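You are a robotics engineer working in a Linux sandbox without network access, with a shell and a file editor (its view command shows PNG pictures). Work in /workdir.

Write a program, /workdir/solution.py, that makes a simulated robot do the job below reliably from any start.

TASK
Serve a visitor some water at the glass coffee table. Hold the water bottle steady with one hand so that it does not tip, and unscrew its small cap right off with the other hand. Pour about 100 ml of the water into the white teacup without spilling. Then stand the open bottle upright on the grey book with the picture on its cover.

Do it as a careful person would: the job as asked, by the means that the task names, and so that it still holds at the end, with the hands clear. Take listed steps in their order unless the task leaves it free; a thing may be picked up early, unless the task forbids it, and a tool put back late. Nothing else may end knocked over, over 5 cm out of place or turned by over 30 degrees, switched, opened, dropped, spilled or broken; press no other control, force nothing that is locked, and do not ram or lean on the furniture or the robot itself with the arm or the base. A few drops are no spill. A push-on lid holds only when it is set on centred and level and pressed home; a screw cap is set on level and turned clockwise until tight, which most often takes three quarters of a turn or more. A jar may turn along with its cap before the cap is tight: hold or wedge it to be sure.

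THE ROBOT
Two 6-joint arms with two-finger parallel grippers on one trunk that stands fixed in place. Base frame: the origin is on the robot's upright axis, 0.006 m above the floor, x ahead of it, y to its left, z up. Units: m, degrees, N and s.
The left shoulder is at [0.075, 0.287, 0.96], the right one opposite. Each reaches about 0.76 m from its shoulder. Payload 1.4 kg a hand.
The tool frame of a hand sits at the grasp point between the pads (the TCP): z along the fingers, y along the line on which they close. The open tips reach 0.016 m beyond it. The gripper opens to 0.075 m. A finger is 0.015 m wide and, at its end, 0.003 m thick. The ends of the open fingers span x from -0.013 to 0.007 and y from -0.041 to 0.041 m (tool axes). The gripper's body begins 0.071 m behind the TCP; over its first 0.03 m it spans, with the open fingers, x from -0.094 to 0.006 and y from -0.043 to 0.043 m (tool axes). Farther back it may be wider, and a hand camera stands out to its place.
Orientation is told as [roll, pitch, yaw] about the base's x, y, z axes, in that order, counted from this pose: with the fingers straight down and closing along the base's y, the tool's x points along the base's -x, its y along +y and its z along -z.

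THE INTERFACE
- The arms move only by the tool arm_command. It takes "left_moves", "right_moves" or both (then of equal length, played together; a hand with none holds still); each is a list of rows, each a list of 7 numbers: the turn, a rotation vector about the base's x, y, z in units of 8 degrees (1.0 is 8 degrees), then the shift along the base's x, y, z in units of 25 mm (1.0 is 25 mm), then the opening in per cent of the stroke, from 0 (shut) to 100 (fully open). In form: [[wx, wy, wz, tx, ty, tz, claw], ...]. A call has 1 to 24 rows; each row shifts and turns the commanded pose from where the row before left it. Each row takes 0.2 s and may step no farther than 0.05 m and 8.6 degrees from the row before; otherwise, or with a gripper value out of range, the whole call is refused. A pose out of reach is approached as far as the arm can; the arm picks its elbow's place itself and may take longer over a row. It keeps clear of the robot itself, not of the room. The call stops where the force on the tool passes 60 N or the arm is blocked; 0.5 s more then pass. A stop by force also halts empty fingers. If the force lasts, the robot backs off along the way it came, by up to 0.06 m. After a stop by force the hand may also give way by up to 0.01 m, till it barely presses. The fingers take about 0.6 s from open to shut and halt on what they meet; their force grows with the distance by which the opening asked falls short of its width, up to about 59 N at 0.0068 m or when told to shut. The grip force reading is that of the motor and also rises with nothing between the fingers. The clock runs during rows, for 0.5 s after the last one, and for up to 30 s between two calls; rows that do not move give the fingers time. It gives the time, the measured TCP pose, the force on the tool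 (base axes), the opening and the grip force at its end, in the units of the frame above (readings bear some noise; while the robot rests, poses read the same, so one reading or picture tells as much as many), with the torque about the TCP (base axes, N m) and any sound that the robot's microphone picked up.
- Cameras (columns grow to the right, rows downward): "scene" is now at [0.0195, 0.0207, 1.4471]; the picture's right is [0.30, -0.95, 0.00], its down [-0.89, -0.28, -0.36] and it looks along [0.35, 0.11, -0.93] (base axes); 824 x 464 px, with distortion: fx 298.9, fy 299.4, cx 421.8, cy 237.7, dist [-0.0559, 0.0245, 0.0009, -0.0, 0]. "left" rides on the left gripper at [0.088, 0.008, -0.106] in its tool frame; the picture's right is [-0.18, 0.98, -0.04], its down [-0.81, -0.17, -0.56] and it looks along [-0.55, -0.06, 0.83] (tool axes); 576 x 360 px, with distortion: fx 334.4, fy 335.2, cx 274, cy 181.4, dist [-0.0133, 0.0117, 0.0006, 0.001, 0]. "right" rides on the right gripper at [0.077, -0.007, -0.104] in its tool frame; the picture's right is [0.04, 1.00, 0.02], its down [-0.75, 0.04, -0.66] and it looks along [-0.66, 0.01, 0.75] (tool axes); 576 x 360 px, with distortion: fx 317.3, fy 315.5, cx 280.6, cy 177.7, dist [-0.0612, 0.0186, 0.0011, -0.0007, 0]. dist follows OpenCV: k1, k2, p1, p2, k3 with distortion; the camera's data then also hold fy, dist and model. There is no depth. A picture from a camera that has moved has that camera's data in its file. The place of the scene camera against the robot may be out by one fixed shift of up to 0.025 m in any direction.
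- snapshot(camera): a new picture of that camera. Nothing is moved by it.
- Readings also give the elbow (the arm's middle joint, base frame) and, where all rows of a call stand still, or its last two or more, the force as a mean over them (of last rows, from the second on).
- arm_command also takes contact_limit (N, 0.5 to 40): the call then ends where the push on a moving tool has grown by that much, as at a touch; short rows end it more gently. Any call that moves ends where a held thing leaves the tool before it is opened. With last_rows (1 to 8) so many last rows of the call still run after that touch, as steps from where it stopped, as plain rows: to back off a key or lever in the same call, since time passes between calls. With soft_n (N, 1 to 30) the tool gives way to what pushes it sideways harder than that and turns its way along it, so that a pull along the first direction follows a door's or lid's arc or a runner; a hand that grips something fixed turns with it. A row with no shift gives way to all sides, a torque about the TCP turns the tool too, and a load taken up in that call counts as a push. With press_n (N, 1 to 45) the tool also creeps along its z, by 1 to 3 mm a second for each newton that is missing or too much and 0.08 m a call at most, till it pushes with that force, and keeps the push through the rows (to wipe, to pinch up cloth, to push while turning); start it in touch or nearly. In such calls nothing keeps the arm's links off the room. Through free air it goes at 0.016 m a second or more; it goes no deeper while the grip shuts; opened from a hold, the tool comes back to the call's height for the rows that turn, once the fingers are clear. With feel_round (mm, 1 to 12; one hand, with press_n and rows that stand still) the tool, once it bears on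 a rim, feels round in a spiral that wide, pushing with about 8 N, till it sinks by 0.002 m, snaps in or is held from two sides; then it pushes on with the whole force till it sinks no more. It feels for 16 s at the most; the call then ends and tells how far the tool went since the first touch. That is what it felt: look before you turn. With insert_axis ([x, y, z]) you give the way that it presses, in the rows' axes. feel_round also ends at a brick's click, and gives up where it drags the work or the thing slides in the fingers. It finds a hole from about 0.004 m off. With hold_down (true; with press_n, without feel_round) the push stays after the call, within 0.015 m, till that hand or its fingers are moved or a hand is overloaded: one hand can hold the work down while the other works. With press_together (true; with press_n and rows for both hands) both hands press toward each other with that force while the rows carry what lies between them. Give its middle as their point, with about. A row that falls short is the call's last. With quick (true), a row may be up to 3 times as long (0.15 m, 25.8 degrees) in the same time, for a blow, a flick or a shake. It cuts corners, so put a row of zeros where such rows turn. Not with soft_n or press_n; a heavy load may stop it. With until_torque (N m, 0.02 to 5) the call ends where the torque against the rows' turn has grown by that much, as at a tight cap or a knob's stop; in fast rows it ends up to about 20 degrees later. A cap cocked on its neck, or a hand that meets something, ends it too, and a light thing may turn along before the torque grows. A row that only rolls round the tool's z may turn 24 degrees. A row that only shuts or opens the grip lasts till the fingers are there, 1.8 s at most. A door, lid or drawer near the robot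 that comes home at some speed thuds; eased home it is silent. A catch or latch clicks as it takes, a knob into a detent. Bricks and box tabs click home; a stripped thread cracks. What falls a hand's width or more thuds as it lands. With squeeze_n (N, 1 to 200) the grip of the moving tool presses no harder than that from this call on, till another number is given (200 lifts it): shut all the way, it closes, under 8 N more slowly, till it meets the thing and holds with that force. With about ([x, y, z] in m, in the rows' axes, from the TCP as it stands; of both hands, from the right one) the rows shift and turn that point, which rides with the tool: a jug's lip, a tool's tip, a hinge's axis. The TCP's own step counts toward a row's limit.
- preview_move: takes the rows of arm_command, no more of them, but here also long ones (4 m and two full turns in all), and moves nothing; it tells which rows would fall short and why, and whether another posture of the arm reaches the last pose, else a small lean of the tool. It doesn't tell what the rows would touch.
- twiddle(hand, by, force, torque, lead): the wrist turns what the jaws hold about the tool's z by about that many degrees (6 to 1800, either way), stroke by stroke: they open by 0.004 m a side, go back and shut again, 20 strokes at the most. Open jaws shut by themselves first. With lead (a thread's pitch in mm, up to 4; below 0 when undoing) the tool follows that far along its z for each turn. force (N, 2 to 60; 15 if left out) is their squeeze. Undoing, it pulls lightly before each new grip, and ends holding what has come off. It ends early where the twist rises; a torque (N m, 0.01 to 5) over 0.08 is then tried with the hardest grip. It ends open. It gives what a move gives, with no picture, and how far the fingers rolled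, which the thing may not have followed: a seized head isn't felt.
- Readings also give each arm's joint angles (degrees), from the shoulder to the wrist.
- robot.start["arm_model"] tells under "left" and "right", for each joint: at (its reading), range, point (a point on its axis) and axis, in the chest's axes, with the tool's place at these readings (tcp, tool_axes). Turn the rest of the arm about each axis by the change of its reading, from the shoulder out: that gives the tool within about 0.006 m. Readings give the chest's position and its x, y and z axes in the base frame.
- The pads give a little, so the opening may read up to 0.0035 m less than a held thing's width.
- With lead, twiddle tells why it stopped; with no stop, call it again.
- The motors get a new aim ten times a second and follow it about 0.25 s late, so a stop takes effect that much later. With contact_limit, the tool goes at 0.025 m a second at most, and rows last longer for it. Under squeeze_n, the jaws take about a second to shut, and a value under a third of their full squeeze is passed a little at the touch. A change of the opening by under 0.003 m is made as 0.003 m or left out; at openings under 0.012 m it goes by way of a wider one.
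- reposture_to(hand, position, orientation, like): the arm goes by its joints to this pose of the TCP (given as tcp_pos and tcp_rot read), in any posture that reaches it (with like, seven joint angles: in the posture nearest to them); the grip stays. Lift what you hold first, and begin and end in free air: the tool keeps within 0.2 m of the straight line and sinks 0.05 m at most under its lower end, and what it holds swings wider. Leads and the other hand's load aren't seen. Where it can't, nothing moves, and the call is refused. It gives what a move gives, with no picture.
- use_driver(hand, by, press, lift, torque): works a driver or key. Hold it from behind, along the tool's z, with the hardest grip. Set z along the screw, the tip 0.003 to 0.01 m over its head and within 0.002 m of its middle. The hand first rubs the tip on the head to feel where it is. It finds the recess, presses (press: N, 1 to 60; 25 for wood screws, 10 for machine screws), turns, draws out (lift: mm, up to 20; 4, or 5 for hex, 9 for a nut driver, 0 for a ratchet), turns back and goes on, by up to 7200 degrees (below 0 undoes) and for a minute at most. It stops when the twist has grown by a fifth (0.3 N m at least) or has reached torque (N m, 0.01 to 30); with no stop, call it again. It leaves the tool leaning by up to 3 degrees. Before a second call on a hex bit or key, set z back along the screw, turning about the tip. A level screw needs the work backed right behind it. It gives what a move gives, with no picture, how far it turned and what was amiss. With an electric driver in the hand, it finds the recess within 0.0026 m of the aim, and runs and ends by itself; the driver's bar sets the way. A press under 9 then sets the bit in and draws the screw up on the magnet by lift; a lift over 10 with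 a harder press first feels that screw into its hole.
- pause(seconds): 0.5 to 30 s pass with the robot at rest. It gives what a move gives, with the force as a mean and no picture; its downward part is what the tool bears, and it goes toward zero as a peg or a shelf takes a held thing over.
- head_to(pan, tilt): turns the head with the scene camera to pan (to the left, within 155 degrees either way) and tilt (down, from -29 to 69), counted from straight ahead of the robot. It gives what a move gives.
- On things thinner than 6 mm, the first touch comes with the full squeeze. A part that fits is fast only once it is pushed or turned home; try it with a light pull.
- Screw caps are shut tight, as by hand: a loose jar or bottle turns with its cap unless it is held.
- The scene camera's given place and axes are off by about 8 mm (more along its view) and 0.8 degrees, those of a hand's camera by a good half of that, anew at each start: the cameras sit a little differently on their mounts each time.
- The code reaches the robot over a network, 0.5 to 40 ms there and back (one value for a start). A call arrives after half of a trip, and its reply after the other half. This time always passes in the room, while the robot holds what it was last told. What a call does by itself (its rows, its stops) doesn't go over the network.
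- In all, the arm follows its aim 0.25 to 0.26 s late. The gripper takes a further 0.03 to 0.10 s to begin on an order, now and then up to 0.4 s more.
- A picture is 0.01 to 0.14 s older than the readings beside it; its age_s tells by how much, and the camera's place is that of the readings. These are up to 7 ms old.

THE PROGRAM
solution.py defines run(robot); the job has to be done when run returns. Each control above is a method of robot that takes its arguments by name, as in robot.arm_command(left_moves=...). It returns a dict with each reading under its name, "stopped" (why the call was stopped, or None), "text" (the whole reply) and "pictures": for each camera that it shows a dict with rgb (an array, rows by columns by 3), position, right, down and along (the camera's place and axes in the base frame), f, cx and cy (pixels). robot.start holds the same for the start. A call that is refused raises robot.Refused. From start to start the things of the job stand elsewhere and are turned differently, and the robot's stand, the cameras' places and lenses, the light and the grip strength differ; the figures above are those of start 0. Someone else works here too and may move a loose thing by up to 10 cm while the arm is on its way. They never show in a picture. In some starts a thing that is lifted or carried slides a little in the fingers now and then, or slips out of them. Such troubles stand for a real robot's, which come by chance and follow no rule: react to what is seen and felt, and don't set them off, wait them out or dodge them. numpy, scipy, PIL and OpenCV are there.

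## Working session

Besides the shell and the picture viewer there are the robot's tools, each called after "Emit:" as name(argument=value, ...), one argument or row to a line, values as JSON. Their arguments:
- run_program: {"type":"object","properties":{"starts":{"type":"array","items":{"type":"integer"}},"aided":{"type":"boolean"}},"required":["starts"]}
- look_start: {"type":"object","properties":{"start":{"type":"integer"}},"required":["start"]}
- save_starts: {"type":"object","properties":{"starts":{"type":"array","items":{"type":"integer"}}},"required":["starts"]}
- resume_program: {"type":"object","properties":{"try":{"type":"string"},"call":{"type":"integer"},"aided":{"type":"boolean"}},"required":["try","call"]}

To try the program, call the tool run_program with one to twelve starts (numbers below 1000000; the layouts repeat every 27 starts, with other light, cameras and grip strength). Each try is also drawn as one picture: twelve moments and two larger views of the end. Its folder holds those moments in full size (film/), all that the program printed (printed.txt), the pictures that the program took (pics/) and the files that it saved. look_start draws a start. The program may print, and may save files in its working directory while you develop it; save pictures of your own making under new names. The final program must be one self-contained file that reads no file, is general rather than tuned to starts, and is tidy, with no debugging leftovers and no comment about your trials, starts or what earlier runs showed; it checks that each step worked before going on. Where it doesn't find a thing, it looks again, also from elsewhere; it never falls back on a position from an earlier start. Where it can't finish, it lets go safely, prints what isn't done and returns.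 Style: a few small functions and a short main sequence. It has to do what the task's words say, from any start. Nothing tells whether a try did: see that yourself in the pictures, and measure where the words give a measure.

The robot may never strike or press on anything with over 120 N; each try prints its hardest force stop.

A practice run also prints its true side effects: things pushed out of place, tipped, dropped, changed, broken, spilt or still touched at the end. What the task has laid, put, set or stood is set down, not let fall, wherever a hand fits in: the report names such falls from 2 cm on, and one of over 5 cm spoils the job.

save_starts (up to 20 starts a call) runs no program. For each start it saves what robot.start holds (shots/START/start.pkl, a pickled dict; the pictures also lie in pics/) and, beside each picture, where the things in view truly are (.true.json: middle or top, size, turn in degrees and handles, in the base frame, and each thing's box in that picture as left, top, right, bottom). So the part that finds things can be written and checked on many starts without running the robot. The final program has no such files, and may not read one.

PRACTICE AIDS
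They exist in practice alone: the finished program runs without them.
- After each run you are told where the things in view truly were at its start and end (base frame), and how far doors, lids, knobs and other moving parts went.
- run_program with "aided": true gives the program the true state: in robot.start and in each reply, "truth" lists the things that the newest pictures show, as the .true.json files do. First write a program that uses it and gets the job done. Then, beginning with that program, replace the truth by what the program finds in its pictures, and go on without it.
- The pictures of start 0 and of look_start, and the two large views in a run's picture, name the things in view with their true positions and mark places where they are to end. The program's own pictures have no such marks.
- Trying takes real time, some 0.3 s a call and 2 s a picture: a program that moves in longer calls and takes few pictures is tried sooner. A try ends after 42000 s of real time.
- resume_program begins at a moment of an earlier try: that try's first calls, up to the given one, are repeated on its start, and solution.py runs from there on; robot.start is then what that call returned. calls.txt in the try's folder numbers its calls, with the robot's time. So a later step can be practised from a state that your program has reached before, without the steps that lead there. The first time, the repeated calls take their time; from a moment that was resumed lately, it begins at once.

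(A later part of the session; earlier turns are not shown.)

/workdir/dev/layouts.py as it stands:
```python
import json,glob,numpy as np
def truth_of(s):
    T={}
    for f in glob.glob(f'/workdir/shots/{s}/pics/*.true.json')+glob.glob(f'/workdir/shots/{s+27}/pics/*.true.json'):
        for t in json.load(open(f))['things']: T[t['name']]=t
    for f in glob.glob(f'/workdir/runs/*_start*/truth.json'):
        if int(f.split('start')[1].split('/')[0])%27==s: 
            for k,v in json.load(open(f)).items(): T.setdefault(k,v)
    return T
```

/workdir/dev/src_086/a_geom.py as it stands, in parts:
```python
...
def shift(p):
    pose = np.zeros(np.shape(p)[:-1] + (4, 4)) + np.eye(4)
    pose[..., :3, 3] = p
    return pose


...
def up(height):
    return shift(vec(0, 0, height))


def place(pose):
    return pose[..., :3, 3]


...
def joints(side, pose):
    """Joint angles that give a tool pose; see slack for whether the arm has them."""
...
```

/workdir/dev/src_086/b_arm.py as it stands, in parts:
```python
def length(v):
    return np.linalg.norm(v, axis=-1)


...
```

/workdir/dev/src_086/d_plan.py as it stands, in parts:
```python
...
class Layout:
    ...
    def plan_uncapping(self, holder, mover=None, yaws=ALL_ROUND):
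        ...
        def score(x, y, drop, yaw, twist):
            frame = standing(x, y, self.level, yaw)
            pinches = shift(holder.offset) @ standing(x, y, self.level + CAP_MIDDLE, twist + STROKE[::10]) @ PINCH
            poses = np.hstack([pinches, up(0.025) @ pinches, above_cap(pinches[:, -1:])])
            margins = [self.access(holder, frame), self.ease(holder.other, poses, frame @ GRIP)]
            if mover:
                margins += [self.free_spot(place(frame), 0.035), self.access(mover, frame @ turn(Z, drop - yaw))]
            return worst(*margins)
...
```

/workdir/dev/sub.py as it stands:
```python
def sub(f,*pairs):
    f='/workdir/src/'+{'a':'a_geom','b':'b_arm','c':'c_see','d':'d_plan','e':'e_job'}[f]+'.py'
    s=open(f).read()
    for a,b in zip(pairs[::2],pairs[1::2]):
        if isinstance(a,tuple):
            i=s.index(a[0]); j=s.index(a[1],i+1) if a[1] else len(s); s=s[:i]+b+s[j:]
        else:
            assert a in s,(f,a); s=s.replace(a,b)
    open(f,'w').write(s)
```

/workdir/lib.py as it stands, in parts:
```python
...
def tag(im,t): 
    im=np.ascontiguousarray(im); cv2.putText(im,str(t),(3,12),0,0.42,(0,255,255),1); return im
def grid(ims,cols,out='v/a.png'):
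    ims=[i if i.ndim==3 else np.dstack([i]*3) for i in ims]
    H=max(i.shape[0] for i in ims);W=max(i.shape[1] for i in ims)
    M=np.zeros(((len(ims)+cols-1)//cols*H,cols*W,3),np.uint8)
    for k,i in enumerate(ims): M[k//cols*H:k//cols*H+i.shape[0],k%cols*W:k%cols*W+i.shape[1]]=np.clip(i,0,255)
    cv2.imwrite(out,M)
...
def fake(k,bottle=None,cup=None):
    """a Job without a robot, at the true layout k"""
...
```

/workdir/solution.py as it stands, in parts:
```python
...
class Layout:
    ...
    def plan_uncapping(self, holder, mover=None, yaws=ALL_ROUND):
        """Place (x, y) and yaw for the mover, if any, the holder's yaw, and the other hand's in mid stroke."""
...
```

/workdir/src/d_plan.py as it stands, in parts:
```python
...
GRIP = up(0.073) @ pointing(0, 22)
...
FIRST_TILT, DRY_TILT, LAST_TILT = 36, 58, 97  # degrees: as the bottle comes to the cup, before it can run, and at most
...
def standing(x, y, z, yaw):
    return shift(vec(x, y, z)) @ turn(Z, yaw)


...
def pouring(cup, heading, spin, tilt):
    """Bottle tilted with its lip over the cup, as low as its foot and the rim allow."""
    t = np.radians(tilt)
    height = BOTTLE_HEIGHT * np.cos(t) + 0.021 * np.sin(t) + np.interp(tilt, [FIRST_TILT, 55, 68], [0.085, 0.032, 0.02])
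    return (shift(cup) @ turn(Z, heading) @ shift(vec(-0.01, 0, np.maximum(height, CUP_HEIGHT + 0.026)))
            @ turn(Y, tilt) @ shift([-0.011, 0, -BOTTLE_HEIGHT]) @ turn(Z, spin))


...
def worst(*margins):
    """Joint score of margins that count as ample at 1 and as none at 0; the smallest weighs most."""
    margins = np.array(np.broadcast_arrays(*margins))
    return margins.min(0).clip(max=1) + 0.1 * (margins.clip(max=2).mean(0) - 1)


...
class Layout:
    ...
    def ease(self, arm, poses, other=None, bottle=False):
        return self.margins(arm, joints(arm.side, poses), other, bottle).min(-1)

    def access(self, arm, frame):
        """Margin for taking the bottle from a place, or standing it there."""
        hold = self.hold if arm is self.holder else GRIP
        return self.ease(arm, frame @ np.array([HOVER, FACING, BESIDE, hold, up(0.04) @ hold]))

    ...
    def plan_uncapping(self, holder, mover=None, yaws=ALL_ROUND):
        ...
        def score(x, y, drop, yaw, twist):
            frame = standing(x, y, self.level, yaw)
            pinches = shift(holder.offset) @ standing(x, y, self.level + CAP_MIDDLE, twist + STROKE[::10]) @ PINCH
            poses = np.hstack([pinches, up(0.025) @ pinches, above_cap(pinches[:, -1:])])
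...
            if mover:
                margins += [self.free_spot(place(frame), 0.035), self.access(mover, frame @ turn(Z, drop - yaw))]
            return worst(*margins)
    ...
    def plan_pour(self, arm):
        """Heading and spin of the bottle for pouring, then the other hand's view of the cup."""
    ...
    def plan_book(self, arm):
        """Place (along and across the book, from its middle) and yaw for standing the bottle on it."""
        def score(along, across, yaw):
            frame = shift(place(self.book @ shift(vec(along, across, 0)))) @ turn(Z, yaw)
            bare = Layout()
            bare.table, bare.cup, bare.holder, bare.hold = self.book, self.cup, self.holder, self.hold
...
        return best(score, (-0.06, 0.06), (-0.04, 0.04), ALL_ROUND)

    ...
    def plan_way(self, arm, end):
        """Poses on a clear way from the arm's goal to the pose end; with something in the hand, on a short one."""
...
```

```bash
cd /workdir && cat src/b_arm.py && cat t64.py && echo ------- && cat t65.py && echo ------ && cat t62.py && echo ----- && cat lib.py
```

```text
def length(v):
    return np.linalg.norm(v, axis=-1)


def unit(v):
    return v / length(v)[..., None]


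def between(start, end, count=40):
    """Poses along the straight way from start to end."""
    t = np.linspace(0, 1, count)[:, None]
    poses = shift(place(start) + t * (place(end) - place(start)))
    twist = Rotation.from_matrix(end[:3, :3] @ start[:3, :3].T).as_rotvec()
    poses[:, :3, :3] = Rotation.from_rotvec(t * twist).as_matrix() @ start[:3, :3]
    return poses


def steps(poses):
    """Turns (rotation vectors in degrees) and shifts from each pose to the next."""
    turns = poses[1:, :3, :3] @ poses[:-1, :3, :3].swapaxes(1, 2)
    return Rotation.from_matrix(turns).as_rotvec(degrees=True), np.diff(place(poses), axis=0)


# ---------------------------------------------------------------- moving an arm

class Trouble(Exception):
    """A step did not work."""


class Arm:
    def __init__(self, robot, name, side):
        self.robot, self.name, self.side = robot, name, side
        self.reply, self.other = robot.start, None
        self.goal = self.pose  # where the hand is meant to be
        self.aim = self.pose  # what the motors were last told
        self.claw = 100
        self.offset = vec(0.01, 0.011 * side, 0)  # from where this arm finds a thing to where the other one does
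        self.load = 0  # newtons that the hand bears
        self.drag = self.trim = 0  # degrees by which the joints are led: for their friction, and for what else is left
        self.eye = find_eye_error(robot.snapshot(camera=name)["pictures"][name], self.pose)

    def reading(self, key):
        return self.reply[f"{self.name}_{key}"]

    @property
    def pose(self):
        pose = shift(self.reading("tcp_pos"))
        pose[:3, :3] = Rotation.from_euler("xyz", self.reading("tcp_rot"), degrees=True).as_matrix() * [-1, 1, -1]
        return pose

    def levers(self, q):
        """Change of the hand's pose for each radian of each joint."""
        poses = links(self.side, q + 0.01 * np.eye(7, 6))[2]
        return (poses[:6] - poses[6]) / np.radians(0.01)

    def send(self, aims, **options):
        """Give the motors these aims, one after the other."""
        poses = [self.aim]
        for aim, turned, shifted in zip(aims, *steps(np.array([self.aim, *aims]))):
            poses += list(between(poses[-1], aim, int(max(length(turned) / 8.4, length(shifted) / 0.048)) + 2)[1:])
        for first in range(0, len(poses) - 1, 24):
            turns, shifts = steps(np.array(poses[first:first + 25]))
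            moves = {self.name + "_moves": np.c_[turns / 8, shifts / 0.025, [self.claw] * len(turns)].tolist()}
            if not options and "fall short" in self.robot.preview_move(**moves)["text"]:
                self.goal = self.pose
                raise Trouble(f"the {self.name} arm would not get there")
            self.reply = self.other.reply = self.robot.arm_command(**moves, **options)
            self.aim = poses[first + len(turns)]
            if self.reply["stopped"] or "out of reach" in self.reply["text"]:
                for arm in [self, self.other] if self.reply["stopped"] else [self]:
                    arm.goal = arm.aim = arm.pose
                raise Trouble(f"the {self.name} arm was stopped: {self.reply['stopped'] or 'out of reach'}")

    def aim_for(self, q, step):
        """What the motors have to be told for the joints to make this step and come to rest at q."""
        self.drag = (self.drag + 4 * step).clip(-FRICTION, FRICTION)
        sag = np.degrees(self.levers(q)[:, Z, 3] * self.load / STIFFNESS)
        q = q + sag + self.drag + self.trim
        return links(self.side, q.clip(JOINT_LOW + 0.3, upper_limits(q) - 0.3))[2]

    def follow(self, poses, speed=0.1, weight=0):
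        """Go along closely spaced poses, easing in and out, and take up a weight on the way."""
        q = joints(self.side, poses)
        if slack(q).min() < min(0, slack(q[0])) - 2.5:
            raise Trouble(f"the {self.name} arm cannot reach that far")
        turns, shifts = steps(poses)
        gone = np.r_[0, np.cumsum(np.maximum(length(shifts), length(turns) * 0.005) + 1e-9)]
        row = np.arange(np.ceil(gone[-1] / (0.2 * speed)) + 2) + 1
        marks = np.r_[0, np.cumsum(np.minimum(np.minimum(row, row[::-1]), 3))]
        q = np.stack([np.interp(marks / marks[-1] * gone[-1], gone, angle) for angle in q.T], -1)
        self.goal, aims = poses[-1], []
        for angles, step in zip(q[1:], np.diff(q, axis=0)):
            self.trim = self.trim * np.exp(-length(step) / 60)
            self.load += weight / len(row)
            aims.append(self.aim_for(angles, step))
        self.send(aims)

    def line(self, pose, speed=0.08, weight=0):
        self.follow(between(self.goal, pose), speed, weight)

    def raised(self, pose):
        """The pose, or one a little higher where the arm does not reach so low."""
        poses = up(np.linspace(0, 0.025, 11)) @ pose
        return poses[np.argmax(slack(joints(self.side, poses)) > 1)]

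    def settle(self):
        """Take out what friction and sag have left between the hand and its goal."""
        q, weights = joints(self.side, self.goal), [0.1, 0.1, 0.1, 1]
        levers = (self.levers(q) * weights).reshape(6, -1)
        for gain in (0.8, 0.6, 0.5):
            miss = ((self.goal - self.pose) * weights).ravel()
            if length(miss) < 0.0028:
                break
            error = np.linalg.solve(levers @ levers.T + 0.06 ** 2 * np.eye(6), np.degrees(levers @ miss))
            self.trim = self.trim + gain * error
            self.trim /= max(1, abs(self.trim).max() / 2.5)
            self.send([self.aim_for(q, gain * error)])

    def lower(self, depth):
        """Go down until what the hand carries stands on something, and leave its weight there."""
        drops, lags = np.arange(0, depth, 0.004), []
        q = joints(self.side, up(-drops) @ self.goal)
        for drop, angles, step in zip(drops[1:], q[1:], np.diff(q, axis=0)):
            self.goal = links(self.side, angles)[2]
            self.send([self.aim_for(angles, step)] * 2)
            lags.append(self.pose[Z, 3] + drop)
            if lags[-1] - min(lags[-5:]) > 0.007 and len(lags) > 3:
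                self.goal, self.load, self.drag, self.trim = self.pose, 0, 0, 0
                return self.send(between(self.aim, self.aim_for(joints(self.side, self.goal), 0 * step), 5)[1:])
        raise Trouble("there is nothing under the hand")

    def fingers(self, claw, squeeze=25):
        """Open or shut the fingers; gives the gap at which they end."""
        self.claw = claw
        with suppress(Trouble):  # a light touch may end the call; the gap tells whether the fingers hold
            self.send([self.aim] * 4, squeeze_n=squeeze)
        return self.reading("finger_gap")

    def look(self):
        picture = self.robot.snapshot(camera=self.name)["pictures"][self.name]
        if self.reading("finger_gap") > 0.0745:
            self.eye = max(self.eye, find_eye_error(picture, self.pose), key=lambda found: found[1])
        return View(picture, shift(self.pose[:3, :3] @ self.eye[0]), [place(self.pose @ shift(part)) for part in HAND])
exec(open('lib.py').read())
for k in (23,17,1,6):
    j=fake(k); j.tries=Counter(); h=max(j.arms,key=j.merit)
    print(k,h.name,[round(j.merit(a),2) for a in j.arms],'here',round(j.plan_uncapping(h)[1],2)); v,s=j.plan_uncapping(h,h); print('  spot',v.round(2),round(s,2))
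    for dx,dy in [(0,0),(.015,0),(-.015,0),(0,.015),(0,-.015)]:
        j.bottle[:2]=v[:2]+[dx,dy]; w,s=j.plan_uncapping(h)
        print('  ',dx,dy,round(s,2),w[3:].round(),[(round(j.plan_uncapping(h,None,[w[3]+t]*2)[1],2).item(),j.access(h,standing(*j.bottle,w[3]+t)).round(2).item()) for t in(-20,-10,10,20)])
-------
exec(open('lib.py').read())
for n in range(6):
    j=fake(2); l,r=j.arms; j.cap=vec(0.384,-0.396,j.level)
    (x,y,_,_),s=j.plan_handover(l); j.bottle[:2]=np.array([x,y])+l.offset[:2]+RANDOM.normal(0,.005,2)
    (yaw,),g=j.plan_grip(r); j.holder=r; r.claw=73; r.goal=up(.04)@standing(*j.bottle,yaw)@GRIP
    (a,c,y2),b=j.plan_book(r); end=up(.08)@standing(*place(j.book@shift([a,c,0])),y2)@GRIP
    print(j.bottle.round(2),round(s,2),round(yaw),round(g,2),round(y2),joints(-1,r.goal).round(),joints(-1,end).round())
    try: P=j.plan_way(r,end); print('  ',j.way_margins(r,joints(-1,P))[::5].round(1))
    except Trouble as t: print('  ',t)
------
exec(open('lib.py').read())
for k in (0,1,2,3,5,6,11,13,15,17):
    j=fake(k); print(k,[(v.round(3),round(s,2)) for v,s in map(j.plan_book,j.arms) if s>-.3])
-----
import json,glob,sys,os,pickle,time
for _f in sorted(glob.glob('/workdir/src/*.py')): exec(compile(open(_f).read(),_f,'exec'))
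exec(open('/workdir/dev/layouts.py').read())
np.set_printoptions(precision=4, suppress=True, linewidth=170)
def load(png):
    c=json.load(open(png[:-4]+'.json'));c['rgb']=cv2.imread(png)[:,:,::-1].copy();return c
def draw(im,v,P,sc,col=(0,255,0),r=1):
    for u in v.pixels(np.asarray(P,float).reshape(-1,3)):
        if np.all(np.abs(u)<5000): cv2.circle(im,tuple(((u+.5)*sc-.5).round().astype(int)),r,col,-1)
def big(v,sc): return cv2.resize(v.rgb[:,:,::-1].astype(np.uint8),None,fx=sc,fy=sc,interpolation=cv2.INTER_CUBIC)
def crop(im,uv,sc,w,h=None):
    h=h or w; return cv2.getRectSubPix(im,(w,h),tuple(float(round(x)) for x in (np.asarray(uv)+.5)*sc))
def tag(im,t): 
    im=np.ascontiguousarray(im); cv2.putText(im,str(t),(3,12),0,0.42,(0,255,255),1); return im
def grid(ims,cols,out='v/a.png'):
    ims=[i if i.ndim==3 else np.dstack([i]*3) for i in ims]
    H=max(i.shape[0] for i in ims);W=max(i.shape[1] for i in ims)
    M=np.zeros(((len(ims)+cols-1)//cols*H,cols*W,3),np.uint8)
    for k,i in enumerate(ims): M[k//cols*H:k//cols*H+i.shape[0],k%cols*W:k%cols*W+i.shape[1]]=np.clip(i,0,255)
    cv2.imwrite(out,M)
def surveys():
    for d in sorted(glob.glob('runs/01[34]_*'),key=lambda d:int(d.split('start')[1])):
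        s=int(d.split('start')[1]); yield s,d,truth_of(s%27)
def cupfoot(t): return np.array([t['centre'][0]-0.013*np.cos(np.radians(t['yaw'])),t['centre'][1]-0.013*np.sin(np.radians(t['yaw'])),t['foot_top_z'][0]])
def looks(d):
    """(log entry, View with eye correction, hand pose, png) of every snapshot in a run"""
    L=pickle.load(open(d+'/log.pkl','rb')); pics=[p for p in sorted(glob.glob(d+'/pics/*.png')) if not os.path.basename(p).startswith('000')]
    snaps=[(i+1,e) for i,e in enumerate(L) if e['call']=='snapshot']; out=[]
    for (i,e),p in zip(snaps,pics):
        c=load(p); e['i']=i; e['png']=p; e['T']={t['name']:t for t in e['reply'].get('truth',[])}
        if e['kw']['camera']=='scene': e['view']=View(c,shift(e['world']['scene_error']) if 'world' in e and e['world']['scene_error'] is not None else np.eye(4))
        else:
            e['gap']=([x['reply'][e['kw']['camera']+'_finger_gap'] for x in L[:i] if 'left_finger_gap' in x['reply']] or [0.075])[-1]
            later=[x for x in L[i:] if x.get('arm')==e['kw']['camera'] and x.get('eye') is not None]
            eye=later[0]['eye'] if later else e['eye']
            e['view']=View(c,shift(e['pose'][:3,:3]@eye[0])) if eye is not None else View(c)
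        out.append(e)
    return out
def read_pose(r,n):
    p=shift(r[n+'_tcp_pos']); p[:3,:3]=Rotation.from_euler('xyz',r[n+'_tcp_rot'],degrees=True).as_matrix()*[-1,1,-1]; return p
def dataset(pat='runs/0[12][0-9]_*'):
    """scene pictures and survey hand views with the true things; (name, view, truth, stack)"""
    for d in sorted(glob.glob(pat)):
        s=int(d.split('start')[1]); T0=truth_of(s%27)
        if d[5:8] in ('013','014'):
            for p in sorted(glob.glob(d+'/pics/*.png'))[5:]: yield p,View(load(p)),T0,['survey']
        elif os.path.exists(d+'/log.pkl') and int(d[5:8])>=17:
            for e in looks(d):
                if e['kw']['camera']=='scene' or 'survey' in e['stack']: yield e['png'],e['view'],{**T0,**e['T']},e['stack']
def watch(d):
    return [e for e in looks(d) if 'pour' in e['stack'] and e['kw']['camera']!='scene' and e['gap']>0.07 and not {'take','survey','let_go'}&set(e['stack'])]
def snaps(d):
    """lazy version of looks: entries with png and a function for the view"""
    L=pickle.load(open(d+'/log.pkl','rb')); pics=[p for p in sorted(glob.glob(d+'/pics/*.png')) if not os.path.basename(p).startswith('000')]; out=[]
    for (i,e),p in zip([(i+1,e) for i,e in enumerate(L) if e['call']=='snapshot'],pics):
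        e['i']=i; e['png']=p; e['cam']=e['kw']['camera']; e['T']={t['name']:t for t in e['reply'].get('truth',[])}; out.append(e)
    return out
def view_of(e):
    if e['cam']=='scene': return View(load(e['png']),shift(e['world']['scene_error']))
    return View(load(e['png']),shift(e['pose'][:3,:3]@e['eye'][0]) if e.get('eye') is not None else np.eye(4))
note=lambda *a:None
LAY=pickle.load(open('/workdir/dev/layouts.pkl','rb'))
def parked():
    """first parked scene picture of each start number"""
    seen={}
    for d in sorted(glob.glob('runs/0*')):
        s=int(d.split('start')[1])
        if int(d[5:8])<13 or s in seen: continue
        for p in sorted(glob.glob(d+'/pics/*scene.png'))[1:4]:
            c=json.load(open(p[:-4]+'.json'))
            if abs(np.degrees(np.arctan2(c['along'][1],c['along'][0]))+10)<12 and int(os.path.basename(p)[:3])<30: seen[s]=p; break
    return sorted(seen.items())
def yawof(p): return np.degrees(np.arctan2(p[1,0],p[0,0]))
def hand_of(c):
    """approximate hand pose from a hand picture's camera"""
    return c
def survey_views():
    out=[]
    for d in sorted(glob.glob('runs/0*')):
        if int(d[5:8]) not in (13,14,21,25,26,38,40) and int(d[5:8])<61: continue
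        s=int(d.split('start')[1])
        for p in sorted(glob.glob(d+'/pics/*t.png'))[4:]:
            c=json.load(open(p[:-4]+'.json'))
            if c['position'][2]>0.8 and c['along'][2]<-0.72 and (int(os.path.basename(p).split('_')[0])<125 or s in (76,125,130) and int(os.path.basename(p).split('_')[0])<260): out.append((s,p))
    return out
def hand_pose(p):
    """pose of the hand for a hand camera's picture, by the mount that the start shows"""
    d=p.split('/pics')[0]; name=p[:-4].split('_')[-1]
    cam=lambda f: (lambda v: np.r_[np.c_[v.axes,v.position],[[0,0,0,1]]])(View({**json.load(open(f)),'rgb':np.ones((2,2,3))}))
    c0=cam(f'{d}/pics/000_{name}.json'); h0=np.diag([-1.,1,-1,1])
    s=int(d.split('start')[1])
    logs=[l for l in glob.glob(f'runs/*_start{s}/log.pkl') if int(l[5:8]) in (17,21,25,26,28,29,38) or int(l[5:8])>60]
    if os.path.exists(f'shots/{s}/start.pkl'): h0=read_pose(pickle.load(open(f'shots/{s}/start.pkl','rb')),name)
    elif logs: h0=[e for e in pickle.load(open(logs[0],'rb')) if e.get('arm')==name][0]['pose']
    else: return None
    return cam(p[:-4]+'.json')@np.linalg.inv(c0)@h0
def V(p):
    if 'scene' in p: return View(load(p),np.eye(4),[PLATE])
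    h=hand_pose(p); return View(load(p),np.eye(4),[place(h@shift(b)) for b in HAND])
class _A: pass
def fake(k,bottle=None,cup=None):
    """a Job without a robot, at the true layout k"""
    L=LAY[k]; j=Job.__new__(Job); Layout.__init__(j); j.setbacks=0
    j.table=L['table'].copy(); j.book=L['book'].copy(); z=j.table[2,3]
    j.bottle=vec(*(bottle if bottle is not None else L['bottle'][:2]),z); j.cup=vec(*(cup if cup is not None else L['cup'][:2]),z)
    j.arms=[]
    for n,s in (('left',1),('right',-1)):
        a=_A(); a.name=n; a.side=s; a.offset=vec(0.01,0.011*s,0); a.goal=links(s,PARK)[2]; j.arms.append(a)
    j.arms[0].other,j.arms[1].other=j.arms[::-1]
    return j
```

```bash
cd /workdir && diff -r src dev/src_086 && echo "src unchanged" && python - <<'P'
exec(open('dev/sub.py').read())
sub('d',
"""            margins = [self.access(holder, frame), self.ease(holder.other, poses, frame @ GRIP)]
            if mover:
""",
"""            margins = [self.ease(holder.other, poses, frame @ GRIP)]
            if mover or holder is not self.holder:
                margins += [self.access(holder, frame)]
            if mover:
""",
"""            return worst(bare.access(arm, frame) + 0.2, 1.1 - np.hypot(along / 0.075, across / 0.05)[:, 0])
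""",
"""            way = length(joints(arm.side, frame @ self.hold) - joints(arm.side, arm.goal))[:, 0] * (arm is self.holder)
            return worst(bare.access(arm, frame) + 0.2, 1.1 - np.hypot(along / 0.075, across / 0.05)[:, 0]) - way / 3000
""")
P
(time python t65.py) 2>&1 | tail -20
```

```text
src unchanged
[ 0.26 -0.07  0.41] 0.16 106 0.05 -30 [ 23.  94. 110. -41.  23. -72.] [-122.   69.  125.   -9.   22.  -96.]
   [0.4 0.9 1.  1.2 1.3 1.3 1.1 1.1 1.1 1.1 1.  0.8]
[ 0.26 -0.08  0.41] 0.1 107 0.19 -32 [ 20.  93. 109. -30.  22. -82.] [-124.   69.  126.  -10.   22.  -95.]
   [0.6 0.8 1.  1.1 1.2 1.3 1.2 1.2 1.2 1.1 1.  0.8]
[ 0.27 -0.09  0.41] 0.15 102 0.09 -32 [ 18.  94. 110. -38.  23. -75.] [-124.   69.  125.   -8.   22.  -96.]
   [0.3 0.9 1.  1.2 1.3 1.3 1.3 1.2 1.2 1.1 1.  0.8]
[ 0.27 -0.09  0.41] 0.17 105 0.17 -32 [ 18.  93. 109. -31.  22. -81.] [-124.   69.  126.   -9.   22.  -96.]
   [0.5 0.9 1.  1.2 1.3 1.2 1.2 1.2 1.1 1.1 1.  0.8]
[ 0.25 -0.08  0.41] 0.21 112 0.35 -28 [ 20.  93. 106. -16.  22. -93.] [-120.   69.  126.   -8.   22.  -96.]
   [0.6 0.9 1.  1.2 1.3 1.2 1.2 1.3 1.3 1.1 1.  0.8]
[ 0.26 -0.08  0.41] 0.15 106 0.14 -29 [ 20.  93. 109. -33.  22. -79.] [-121.   69.  126.   -9.   22.  -96.]
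   [0.5 0.9 1.  1.2 1.3 1.3 1.2 1.2 1.2 1.1 1.  0.8]

real	0m16.239s
user	0m14.925s
sys	0m1.207s
```

```bash
cd /workdir && cat > t66.py <<'P'
exec(open('lib.py').read())
from multiprocessing import Pool
def one(k):
    j=fake(k); j.tries=Counter(); h=max(j.arms,key=j.merit)
    free=[j.plan_book(a) for a in (h,h.other)]
    (heading,spin,*_),ps=j.plan_pour(h)
    j.holder=h; h.claw=73; h.goal=pouring(j.cup,heading,spin,FIRST_TILT)@GRIP
    out=[]
    for n in range(3):
        (a,c,y),s=j.plan_book(h)
        try: j.plan_way(h,up(.08)@standing(*place(j.book@shift([a,c,0])),y)@GRIP); ok='ok'
        except Trouble: ok='NOWAY'
        out.append(f'{s:.2f} ({a:.3f},{c:.3f},{y:.0f}) {ok}')
    return f'{k:2d} {h.name:5s} pour {ps:.2f} book free {free[0][1]:.2f} {free[0][0].round(3)} other {free[1][1]:.2f} | '+' '.join(out)
with Pool(4) as p:
    for r in p.imap(one,range(27)): print(r)
P
nproc; (time OMP_NUM_THREADS=1 python t66.py) 2>&1 | tail -32
```

```text
2
 0 left  pour 0.80 book free -7.22 [ -0.06   -0.04  -79.589] other 0.90 | -7.28 (-0.060,-0.040,-80) ok -7.28 (-0.060,-0.040,-80) ok -7.28 (-0.060,-0.040,-80) ok
 1 left  pour 0.99 book free 0.30 [  0.052  -0.012 -49.232] other 1.01 | 0.26 (0.052,-0.013,-51) ok 0.26 (0.052,-0.013,-49) ok 0.26 (0.051,-0.013,-49) ok
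 2 left  pour 1.03 book free -16.98 [   0.06     0.04  -128.075] other 0.33 | -17.05 (0.060,0.040,-128) ok -17.05 (0.060,0.040,-128) ok -17.05 (0.060,0.040,-128) ok
 3 left  pour 0.86 book free 0.42 [ -0.027   0.026 -35.384] other 1.01 | 0.38 (-0.027,0.026,-36) ok 0.38 (-0.026,0.026,-36) ok 0.38 (-0.026,0.026,-36) ok
 4 right pour 0.61 book free 1.01 [ 0.     0.    35.037] other -7.24 | 0.99 (-0.000,-0.000,53) ok 0.99 (-0.001,0.000,53) ok 0.99 (0.000,0.000,53) ok
 5 left  pour 1.03 book free -0.61 [  0.06    0.04  -89.771] other 0.90 | -0.66 (0.060,0.040,-90) ok -0.66 (0.060,0.040,-90) ok -0.66 (0.060,0.040,-90) ok
 6 left  pour 0.82 book free 0.98 [  0.007   0.004 -31.871] other 1.01 | 0.93 (0.008,0.003,-31) ok 0.93 (0.007,0.003,-32) ok 0.93 (0.008,0.003,-32) ok
 7 right pour 0.69 book free 1.01 [  0.     -0.    -36.367] other -6.93 | 0.99 (0.000,-0.000,41) ok 0.99 (-0.000,-0.000,44) ok 0.99 (-0.000,0.000,43) ok
 8 right pour 0.71 book free 1.01 [  0.      0.    -61.697] other -11.41 | 0.99 (-0.000,-0.000,21) ok 0.99 (0.000,0.000,22) ok 0.99 (-0.000,-0.000,18) ok
 9 right pour 1.00 book free 1.01 [ -0.      0.    -48.264] other -10.48 | 0.99 (0.000,0.000,42) ok 0.99 (-0.000,-0.000,41) ok 0.99 (0.000,-0.000,41) ok
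10 left  pour 1.03 book free -5.89 [ -0.06    0.004 -86.766] other 1.01 | -5.96 (-0.060,0.006,-86) ok -5.96 (-0.060,0.005,-87) ok -5.96 (-0.060,0.004,-87) ok
11 left  pour 0.92 book free 0.14 [  0.04    0.035 -44.992] other 1.01 | 0.09 (0.042,0.034,-43) ok 0.09 (0.040,0.035,-43) ok 0.09 (0.041,0.034,-44) ok
12 left  pour 0.91 book free -4.27 [  0.038  -0.04  -56.369] other 1.01 | -4.33 (0.036,-0.040,-56) ok -4.33 (0.039,-0.040,-57) ok -4.33 (0.035,-0.040,-56) ok
13 left  pour 0.93 book free 0.28 [  0.042   0.025 -36.985] other 1.01 | 0.24 (0.044,0.023,-37) ok 0.24 (0.043,0.024,-39) ok 0.24 (0.042,0.025,-37) ok
14 right pour 1.04 book free 1.01 [  0.     -0.    -71.435] other -12.25 | 0.98 (0.000,-0.000,34) ok 0.98 (0.000,-0.000,34) ok 0.98 (-0.000,0.000,34) ok
15 left  pour 1.00 book free -8.21 [ -0.06    0.04  -40.084] other 0.91 | -8.28 (-0.060,0.040,-40) ok -8.28 (-0.060,0.040,-40) ok -8.28 (-0.060,0.040,-40) ok
16 left  pour 1.02 book free -9.21 [ -0.06    0.04  -50.114] other 1.01 | -9.29 (-0.060,0.040,-50) ok -9.29 (-0.060,0.040,-50) ok -9.29 (-0.060,0.040,-50) ok
17 right pour 0.89 book free 1.01 [  0.    -0.   101.44] other 0.94 | 0.98 (-0.000,-0.000,103) ok 0.98 (-0.000,-0.000,103) ok 0.98 (-0.000,0.000,104) ok
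18 left  pour 0.94 book free -8.70 [ -0.06    0.04  -94.115] other 1.01 | -8.77 (-0.060,0.040,-94) ok -8.77 (-0.060,0.040,-94) ok -8.77 (-0.060,0.040,-94) ok
19 left  pour 1.01 book free -2.62 [  0.06   -0.038 -46.535] other 1.01 | -2.67 (0.060,-0.038,-46) ok -2.67 (0.060,-0.038,-46) ok -2.67 (0.060,-0.040,-46) ok
20 left  pour 1.03 book free -5.57 [ -0.008  -0.04  -64.674] other 1.01 | -5.63 (-0.008,-0.040,-65) ok -5.63 (-0.009,-0.040,-64) ok -5.63 (-0.008,-0.040,-65) ok
21 left  pour 1.03 book free -6.60 [  0.06    0.04  -55.708] other 1.01 | -6.66 (0.060,0.040,-56) ok -6.66 (0.060,0.040,-56) ok -6.66 (0.060,0.040,-55) ok
22 right pour 1.03 book free 1.01 [ -0.      0.    -57.409] other -5.84 | 0.98 (0.000,0.000,51) ok 0.98 (0.000,-0.000,51) ok 0.98 (-0.000,0.000,51) ok
23 left  pour 1.03 book free -12.28 [ -0.06   -0.04  -98.268] other 1.01 | -12.36 (-0.060,-0.040,-98) ok -12.36 (-0.060,-0.040,-98) ok -12.36 (-0.060,-0.040,-98) ok
24 left  pour 0.01 book free -9.09 [ -0.06   -0.04  -51.233] other 1.01 | -9.16 (-0.060,-0.040,-51) ok -9.16 (-0.060,-0.040,-51) ok -9.16 (-0.060,-0.040,-51) ok
25 right pour 1.03 book free 1.01 [ -0.     -0.    -64.805] other -12.30 | 0.98 (0.000,0.000,32) ok 0.98 (0.000,0.000,31) ok 0.98 (-0.000,0.000,32) ok
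26 left  pour 0.70 book free -6.75 [  0.06   -0.033 -54.842] other 1.01 | -6.80 (0.060,-0.034,-54) ok -6.80 (0.060,-0.032,-55) ok -6.80 (0.060,-0.031,-56) ok

real	3m24.473s
user	6m0.758s
sys	0m36.660s
```

```bash
cd /workdir && cat > t67.py <<'P'
exec(open('lib.py').read())
for k in (23,17,1):
    j=fake(k); j.tries=Counter(); h=max(j.arms,key=j.merit)
    v,s=j.plan_uncapping(h,h); print(k,h.name,'spot',v.round(2),round(s,2))
    for dx,dy in [(0,0),(.015,0),(-.015,0),(0,.015),(0,-.015)]:
        j.holder=None; j.bottle[:2]=v[:2]+[dx,dy]; w,s=j.plan_uncapping(h); j.holder=h
        print('  ',dx,dy,round(s,2),w[3:].round(),[(lambda r:(round(r[1],2).item(),round(r[0][4])))(j.plan_uncapping(h,None,[w[3]+t]*2)) for t in(-20,-10,0,10,20)])
P
(time python t67.py) 2>&1 | tail -24; ./final.sh; md5sum solution.py; mkdir -p dev/src_087 && cp src/*.py dev/src_087/
```

```text
23 left spot [  0.34  -0.09 -68.57 -70.33  88.26] 0.08
   0 0 0.14 [-69.  60.] [(0.51, 31), (0.5, 47), (0.53, 61), (0.57, 74), (0.62, 86)]
   0.015 0 0.09 [-63.  60.] [(0.5, 40), (0.52, 55), (0.55, 69), (0.6, 81), (0.63, 91)]
   -0.015 0 0.21 [-75.  52.] [(0.54, 22), (0.49, 38), (0.51, 53), (0.54, 67), (0.59, 79)]
   0 0.015 0.08 [-71.  55.] [(0.53, 27), (0.5, 43), (0.52, 58), (0.56, 71), (0.61, 83)]
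   0 -0.015 0.03 [-72.  58.] [(0.51, 28), (0.49, 44), (0.52, 58), (0.56, 71), (0.61, 83)]
17 right spot [  0.41  -0.06  95.87  84.49 -56.87] 0.36
   0 0 0.38 [ 80. -55.] [(0.02, -73), (0.2, -65), (0.35, -55), (0.27, -56), (-0.08, -92)]
   0.015 0 0.11 [ 78. -45.] [(0.02, -45), (0.07, -45), (0.07, -45), (0.07, -45), (0.07, -45)]
   -0.015 0 0.26 [ 80. -56.] [(-0.21, -72), (-0.01, -64), (0.23, -56), (0.05, -104), (-0.18, -106)]
   0 0.015 0.51 [ 83. -61.] [(0.16, -72), (0.34, -64), (0.5, -61), (0.32, -54), (-0.05, -39)]
   0 -0.015 0.1 [ 76. -47.] [(-0.2, -73), (-0.06, -60), (0.06, -47), (0.06, -47), (-0.06, -55)]
1 left spot [  0.42   0.05   1.84 -74.24  52.42] 0.38
   0 0 0.42 [-78.  47.] [(0.16, 46), (0.39, 50), (0.42, 47), (0.3, 60), (0.18, 70)]
   0.015 0 0.1 [-69.  43.] [(0.07, 43), (0.07, 43), (0.07, 43), (0.07, 43), (0.05, 46)]
   -0.015 0 0.46 [-82.  59.] [(0.01, 39), (0.32, 54), (0.46, 59), (0.27, 65), (0.11, 72)]
   0 0.015 0.11 [-72.  46.] [(0.08, 46), (0.08, 46), (0.08, 46), (0.04, 42), (-0.07, 46)]
   0 -0.015 0.56 [-80.  52.] [(0.21, 46), (0.57, 58), (0.56, 52), (0.49, 66), (0.41, 77)]

real	2m53.172s
user	2m27.236s
sys	0m25.263s
unused []
undefined set()
1439 lines; over 120: []
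[]
7b8e667db21b528e5e55143c363da140  solution.py
```

```bash
cd /workdir && ls runs | sed 's/.*start//' | sort -n | uniq | tr '\n' ' '; echo; ls shots | sort -n | tr '\n' ' '; echo; for s in 272 266 251 265 240 260; do echo -n "$s:$((s%27)) "; done; echo; df -h . | tail -1
```

```text
0 1 2 3 4 5 6 7 8 9 10 11 12 13 14 15 16 17 18 19 20 21 22 23 24 25 26 30 55 57 58 61 62 64 66 68 70 73 76 79 108 110 113 114 116 117 119 123 125 129 130 131 135 136 137 141 142 143 144 149 152 157 158 160 165 166 167 172 173 174 175 177 178 180 181 182 192 193 194 199 200 201 202 204 205 207 208 209 216 217 218 222 223 225 230 233 237 239 245 256 
0 1 2 3 4 5 6 7 8 9 10 11 12 13 14 15 16 17 18 19 20 21 22 23 24 25 26 27 28 29 30 31 32 33 34 35 36 37 38 39 108 110 114 125 130 131 166 
272:2 266:23 251:8 265:22 240:24 260:17 
/dev/vda        252G  6.8G   75G   9% /
```

Emit:
run_program(
  starts=[272,266,251,265,240,260],
  aided=false,
)

```text
start 272: the program ran to its end; ended at 489 s after 481 calls; force stops 0; side effects: none; picture: runs/087_start272/film.png
truly, at the start (base frame, m): water bottle middle [0.286, -0.32, 0.512], turned -156.0 degrees; teacup middle [0.353, 0.0, 0.437], turned 111.0 degrees; lid middle [0.286, -0.32, 0.616], turned -156.0 degrees
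truly, at the end (base frame, m): water bottle middle [0.027, -0.591, 0.581], turned 93.0 degrees; teacup middle [0.353, 0.0, 0.437], turned 111.0 degrees; grey design book middle [0.061, -0.542, 0.461], turned 39.0 degrees
truly, parts that move: black photo book cover turns from 0 (shut) to 175 (open) degrees: -0 at the start, -0 to -0 on the way, -0 at the end; grey design book cover turns from 0 (shut) to 175 (open) degrees: -0 at the start, -0 to -0 on the way, -0 at the end
The cup holds about 98 ml. All done.

start 266: the program ran to its end; ended at 486 s after 511 calls; force stops 0; side effects: none; picture: runs/087_start266/film.png
truly, at the start (base frame, m): water bottle middle [0.461, -0.185, 0.511], turned 121.0 degrees; teacup middle [0.405, 0.029, 0.436], turned 22.0 degrees; grey design book middle [0.511, -0.515, 0.459], turned -153.0 degrees; lid middle [0.461, -0.185, 0.615], turned 121.0 degrees; grey design book cover middle [0.512, -0.516, 0.47], turned to -0.0 degrees (shut 0.0, open 175.0); black photo book cover middle [0.516, -0.512, 0.445], turned to -0.0 degrees (shut 0.0, open 175.0); black photo book middle [0.517, -0.514, 0.426], turned 27.0 degrees; glass coffee table middle [0.517, -0.361, 0.203], turned -92.0 degrees
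truly, at the end (base frame, m): water bottle middle [0.509, -0.529, 0.578], turned 49.0 degrees; teacup middle [0.405, 0.029, 0.436], turned 22.0 degrees; grey design book middle [0.511, -0.515, 0.459], turned -153.0 degrees
truly, parts that move: grey design book cover turns from 0 (shut) to 175 (open) degrees: -0 at the start, -0 to -0 on the way, -0 at the end; black photo book cover turns from 0 (shut) to 175 (open) degrees: -0 at the start, -0 to -0 on the way, -0 at the end
The cup holds about 102 ml. All done.

start 251: the program ran to its end; ended at 467 s after 464 calls; force stops 0; side effects: none; picture: runs/087_start251/film.png
truly, at the start (base frame, m): water bottle middle [0.425, -0.175, 0.524], turned 165.0 degrees; teacup middle [0.478, 0.071, 0.448], turned -23.0 degrees; grey design book middle [0.586, -0.479, 0.467], turned 168.0 degrees; lid middle [0.425, -0.175, 0.627], turned 165.0 degrees; grey design book cover middle [0.586, -0.48, 0.477], turned to -0.0 degrees (shut 0.0, open 175.0)
truly, at the end (base frame, m): water bottle middle [0.597, -0.482, 0.585], turned 140.0 degrees; teacup middle [0.478, 0.071, 0.448], turned -23.0 degrees; grey design book middle [0.586, -0.479, 0.467], turned 168.0 degrees
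truly, parts that move: grey design book cover turns from 0 (shut) to 175 (open) degrees: -0 at the start, -0 to -0 on the way, -0 at the end; black photo book cover turns from 0 (shut) to 175 (open) degrees: -0 at the start, -0 to -0 on the way, -0 at the end
Trouble while opening the bottle: the bottle has slipped in the hand
The cup holds about 96 ml. All done.

start 265: the program ran to its end; ended at 461 s after 457 calls; force stops 0; side effects: none; picture: runs/087_start265/film.png
truly, at the start (base frame, m): water bottle middle [0.516, -0.039, 0.515], turned 146.0 degrees; teacup middle [0.261, 0.044, 0.439], turned -128.0 degrees; grey design book middle [0.452, -0.324, 0.457], turned 105.0 degrees; lid middle [0.516, -0.039, 0.618], turned 146.0 degrees; grey design book cover middle [0.451, -0.325, 0.467], turned to -0.0 degrees (shut 0.0, open 175.0); black photo book cover middle [0.438, -0.341, 0.444], turned to -0.0 degrees (shut 0.0, open 175.0); black photo book middle [0.436, -0.342, 0.427], turned -75.0 degrees
truly, at the end (base frame, m): water bottle middle [0.464, -0.292, 0.575], turned -154.0 degrees; teacup middle [0.261, 0.044, 0.439], turned -128.0 degrees; grey design book middle [0.452, -0.324, 0.457], turned 105.0 degrees
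truly, parts that move: grey design book cover turns from 0 (shut) to 175 (open) degrees: -0 at the start, -0 to -0 on the way, -0 at the end; black photo book cover turns from 0 (shut) to 175 (open) degrees: -0 at the start, -0 to -0 on the way, -0 at the end
The cup holds about 102 ml. All done.

start 240: the program ran to its end; ended at 525 s after 522 calls; force stops 0; side effects: none; picture: runs/087_start240/film.png
truly, at the start (base frame, m): water bottle middle [0.597, -0.136, 0.515], turned -134.0 degrees; teacup middle [0.626, 0.117, 0.44], turned -49.0 degrees; grey design book middle [0.654, -0.378, 0.463], turned -95.0 degrees; lid middle [0.597, -0.136, 0.619], turned -134.0 degrees
truly, at the end (base frame, m): water bottle middle [0.659, -0.385, 0.582], turned -114.0 degrees; teacup middle [0.626, 0.117, 0.44], turned -49.0 degrees; grey design book middle [0.654, -0.378, 0.463], turned -95.0 degrees
truly, parts that move: grey design book cover turns from 0 (shut) to 175 (open) degrees: -0 at the start, -0 to -0 on the way, -0 at the end; black photo book cover turns from 0 (shut) to 175 (open) degrees: -0 at the start, -0 to -0 on the way, -0 at the end
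Trouble while pouring the water: the bottle has slipped in the hand
The cup holds about 93 ml. All done.

start 260: the program ran to its end; ended at 411 s after 417 calls; force stops 0; side effects: none; picture: runs/087_start260/film.png
truly, at the start (base frame, m): water bottle middle [0.492, -0.127, 0.522], turned -42.0 degrees; teacup middle [0.561, -0.246, 0.447], turned 170.0 degrees; grey design book middle [0.364, 0.173, 0.466], turned 96.0 degrees; lid middle [0.492, -0.127, 0.626], turned -42.0 degrees; grey design book cover middle [0.362, 0.173, 0.476], turned to -0.0 degrees (shut 0.0, open 175.0); black photo book cover middle [0.357, 0.182, 0.453], turned to -0.0 degrees (shut 0.0, open 175.0); black photo book middle [0.355, 0.182, 0.435], turned -83.0 degrees; glass coffee table middle [0.397, 0.003, 0.214], turned 96.0 degrees
truly, at the end (base frame, m): water bottle middle [0.352, 0.183, 0.584], turned 85.0 degrees; teacup middle [0.561, -0.246, 0.447], turned 170.0 degrees; grey design book middle [0.364, 0.173, 0.466], turned 96.0 degrees
truly, parts that move: grey design book cover turns from 0 (shut) to 175 (open) degrees: -0 at the start, -0 to -0 on the way, -0 at the end; black photo book cover turns from 0 (shut) to 175 (open) degrees: -0 at the start, -0 to -0 on the way, -0 at the end
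The cup holds about 97 ml. All done.
```

```bash
cd /workdir && grep -n "BOOK_HALF" src/*.py | head -2; ls runs/087_start272/film; python - <<'P'
exec(open('lib.py').read())
ims=[]
for s in (272,266,251,265,240,260):
    im=cv2.imread(f'runs/087_start{s}/film.png'); print(im.shape)
P
```

```text
src/a_geom.py:19:BOOK_HALF, BOOKS_HEIGHT = np.array([0.133, 0.103]), 0.065
src/c_see.py:116:    return ((inside(u, v, BOOK_HALF) / 0.005 + 0.5).clip(0, 1)
00_0s.png
01_28s.png
02_75s.png
03_99s.png
04_131s.png
05_158s.png
06_227s.png
07_267s.png
08_332s.png
09_392s.png
10_461s.png
11_489s.png
(1000, 1280, 3)
(1000, 1280, 3)
(1000, 1280, 3)
(1000, 1280, 3)
(1000, 1280, 3)
(1000, 1280, 3)
```

View /workdir/runs/087_start272/film.png

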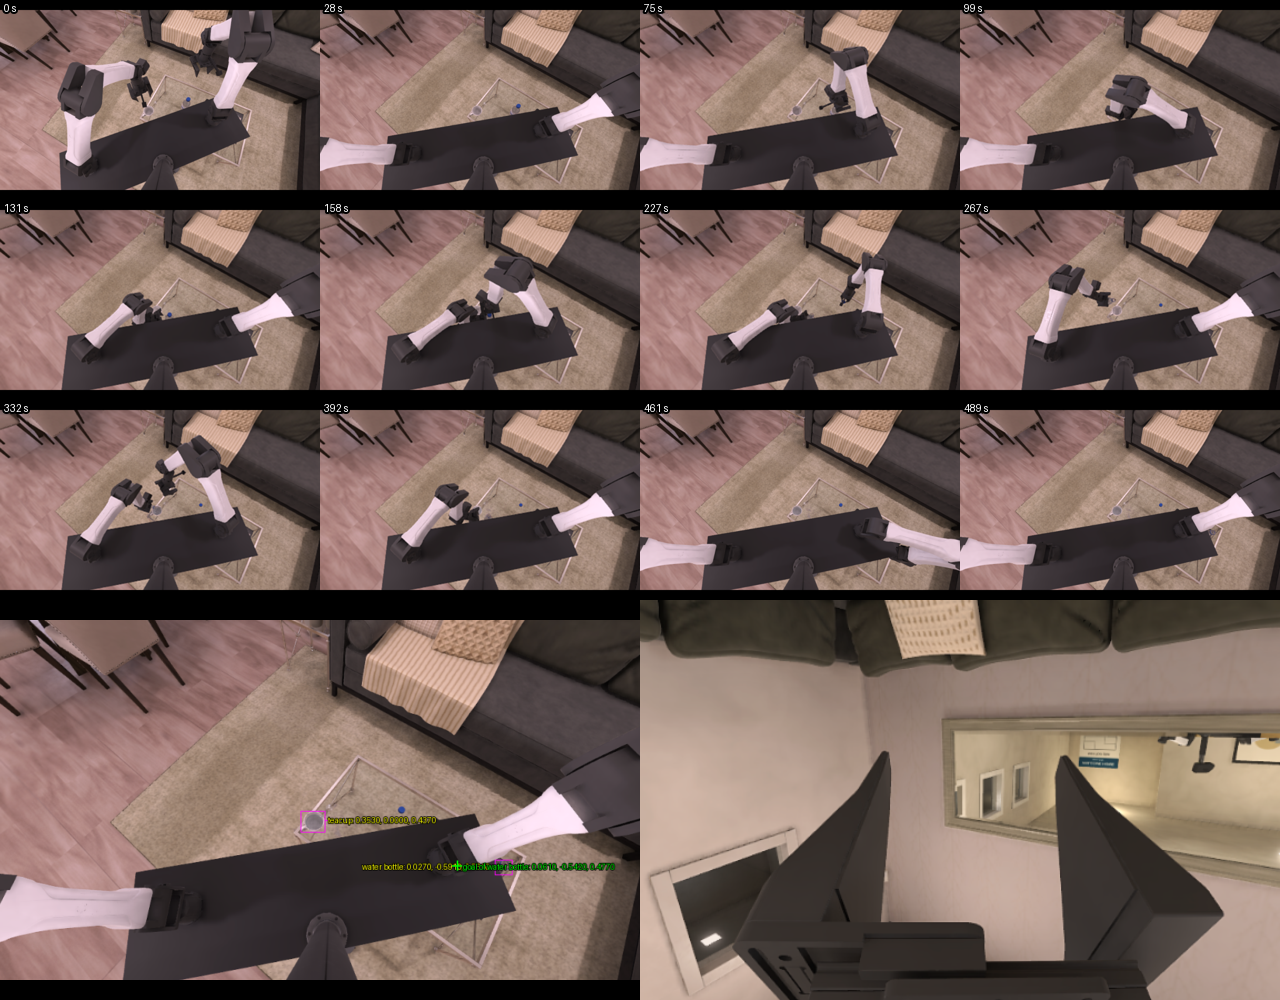

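```bash
cd /workdir && cat > ends.py <<'P'
exec(open('lib.py').read())
import re
ims=[]
for d in sorted(glob.glob(f'runs/{sys.argv[1]}_*')):
    P=sorted(glob.glob(d+'/pics/*.png'),key=lambda p:int(os.path.basename(p).split('_')[0]))
    P=[p for p in P if not os.path.basename(p).startswith('000')]
    calls=[l for l in open(d+'/calls.txt') if 'snapshot' in l or 'pause' in l]
    k=max(i for i,l in enumerate(calls) if 'pause' in l); n=sum('snapshot' in l for l in calls[:k])
    last=[p for p in P if 'scene' not in p][-1]
    for p in (P[n],last): ims.append(tag(cv2.resize(cv2.imread(p),(432,270)),d[5:]+' '+os.path.basename(p)))
grid(ims,4)
P
python ends.py 087; head -5 runs/087_start240/calls.txt
```

```text
1 0.0 s snapshot
2 0.1 s snapshot
3 0.2 s preview_move
4 5.5 s arm_command
5 5.5 s preview_move
```

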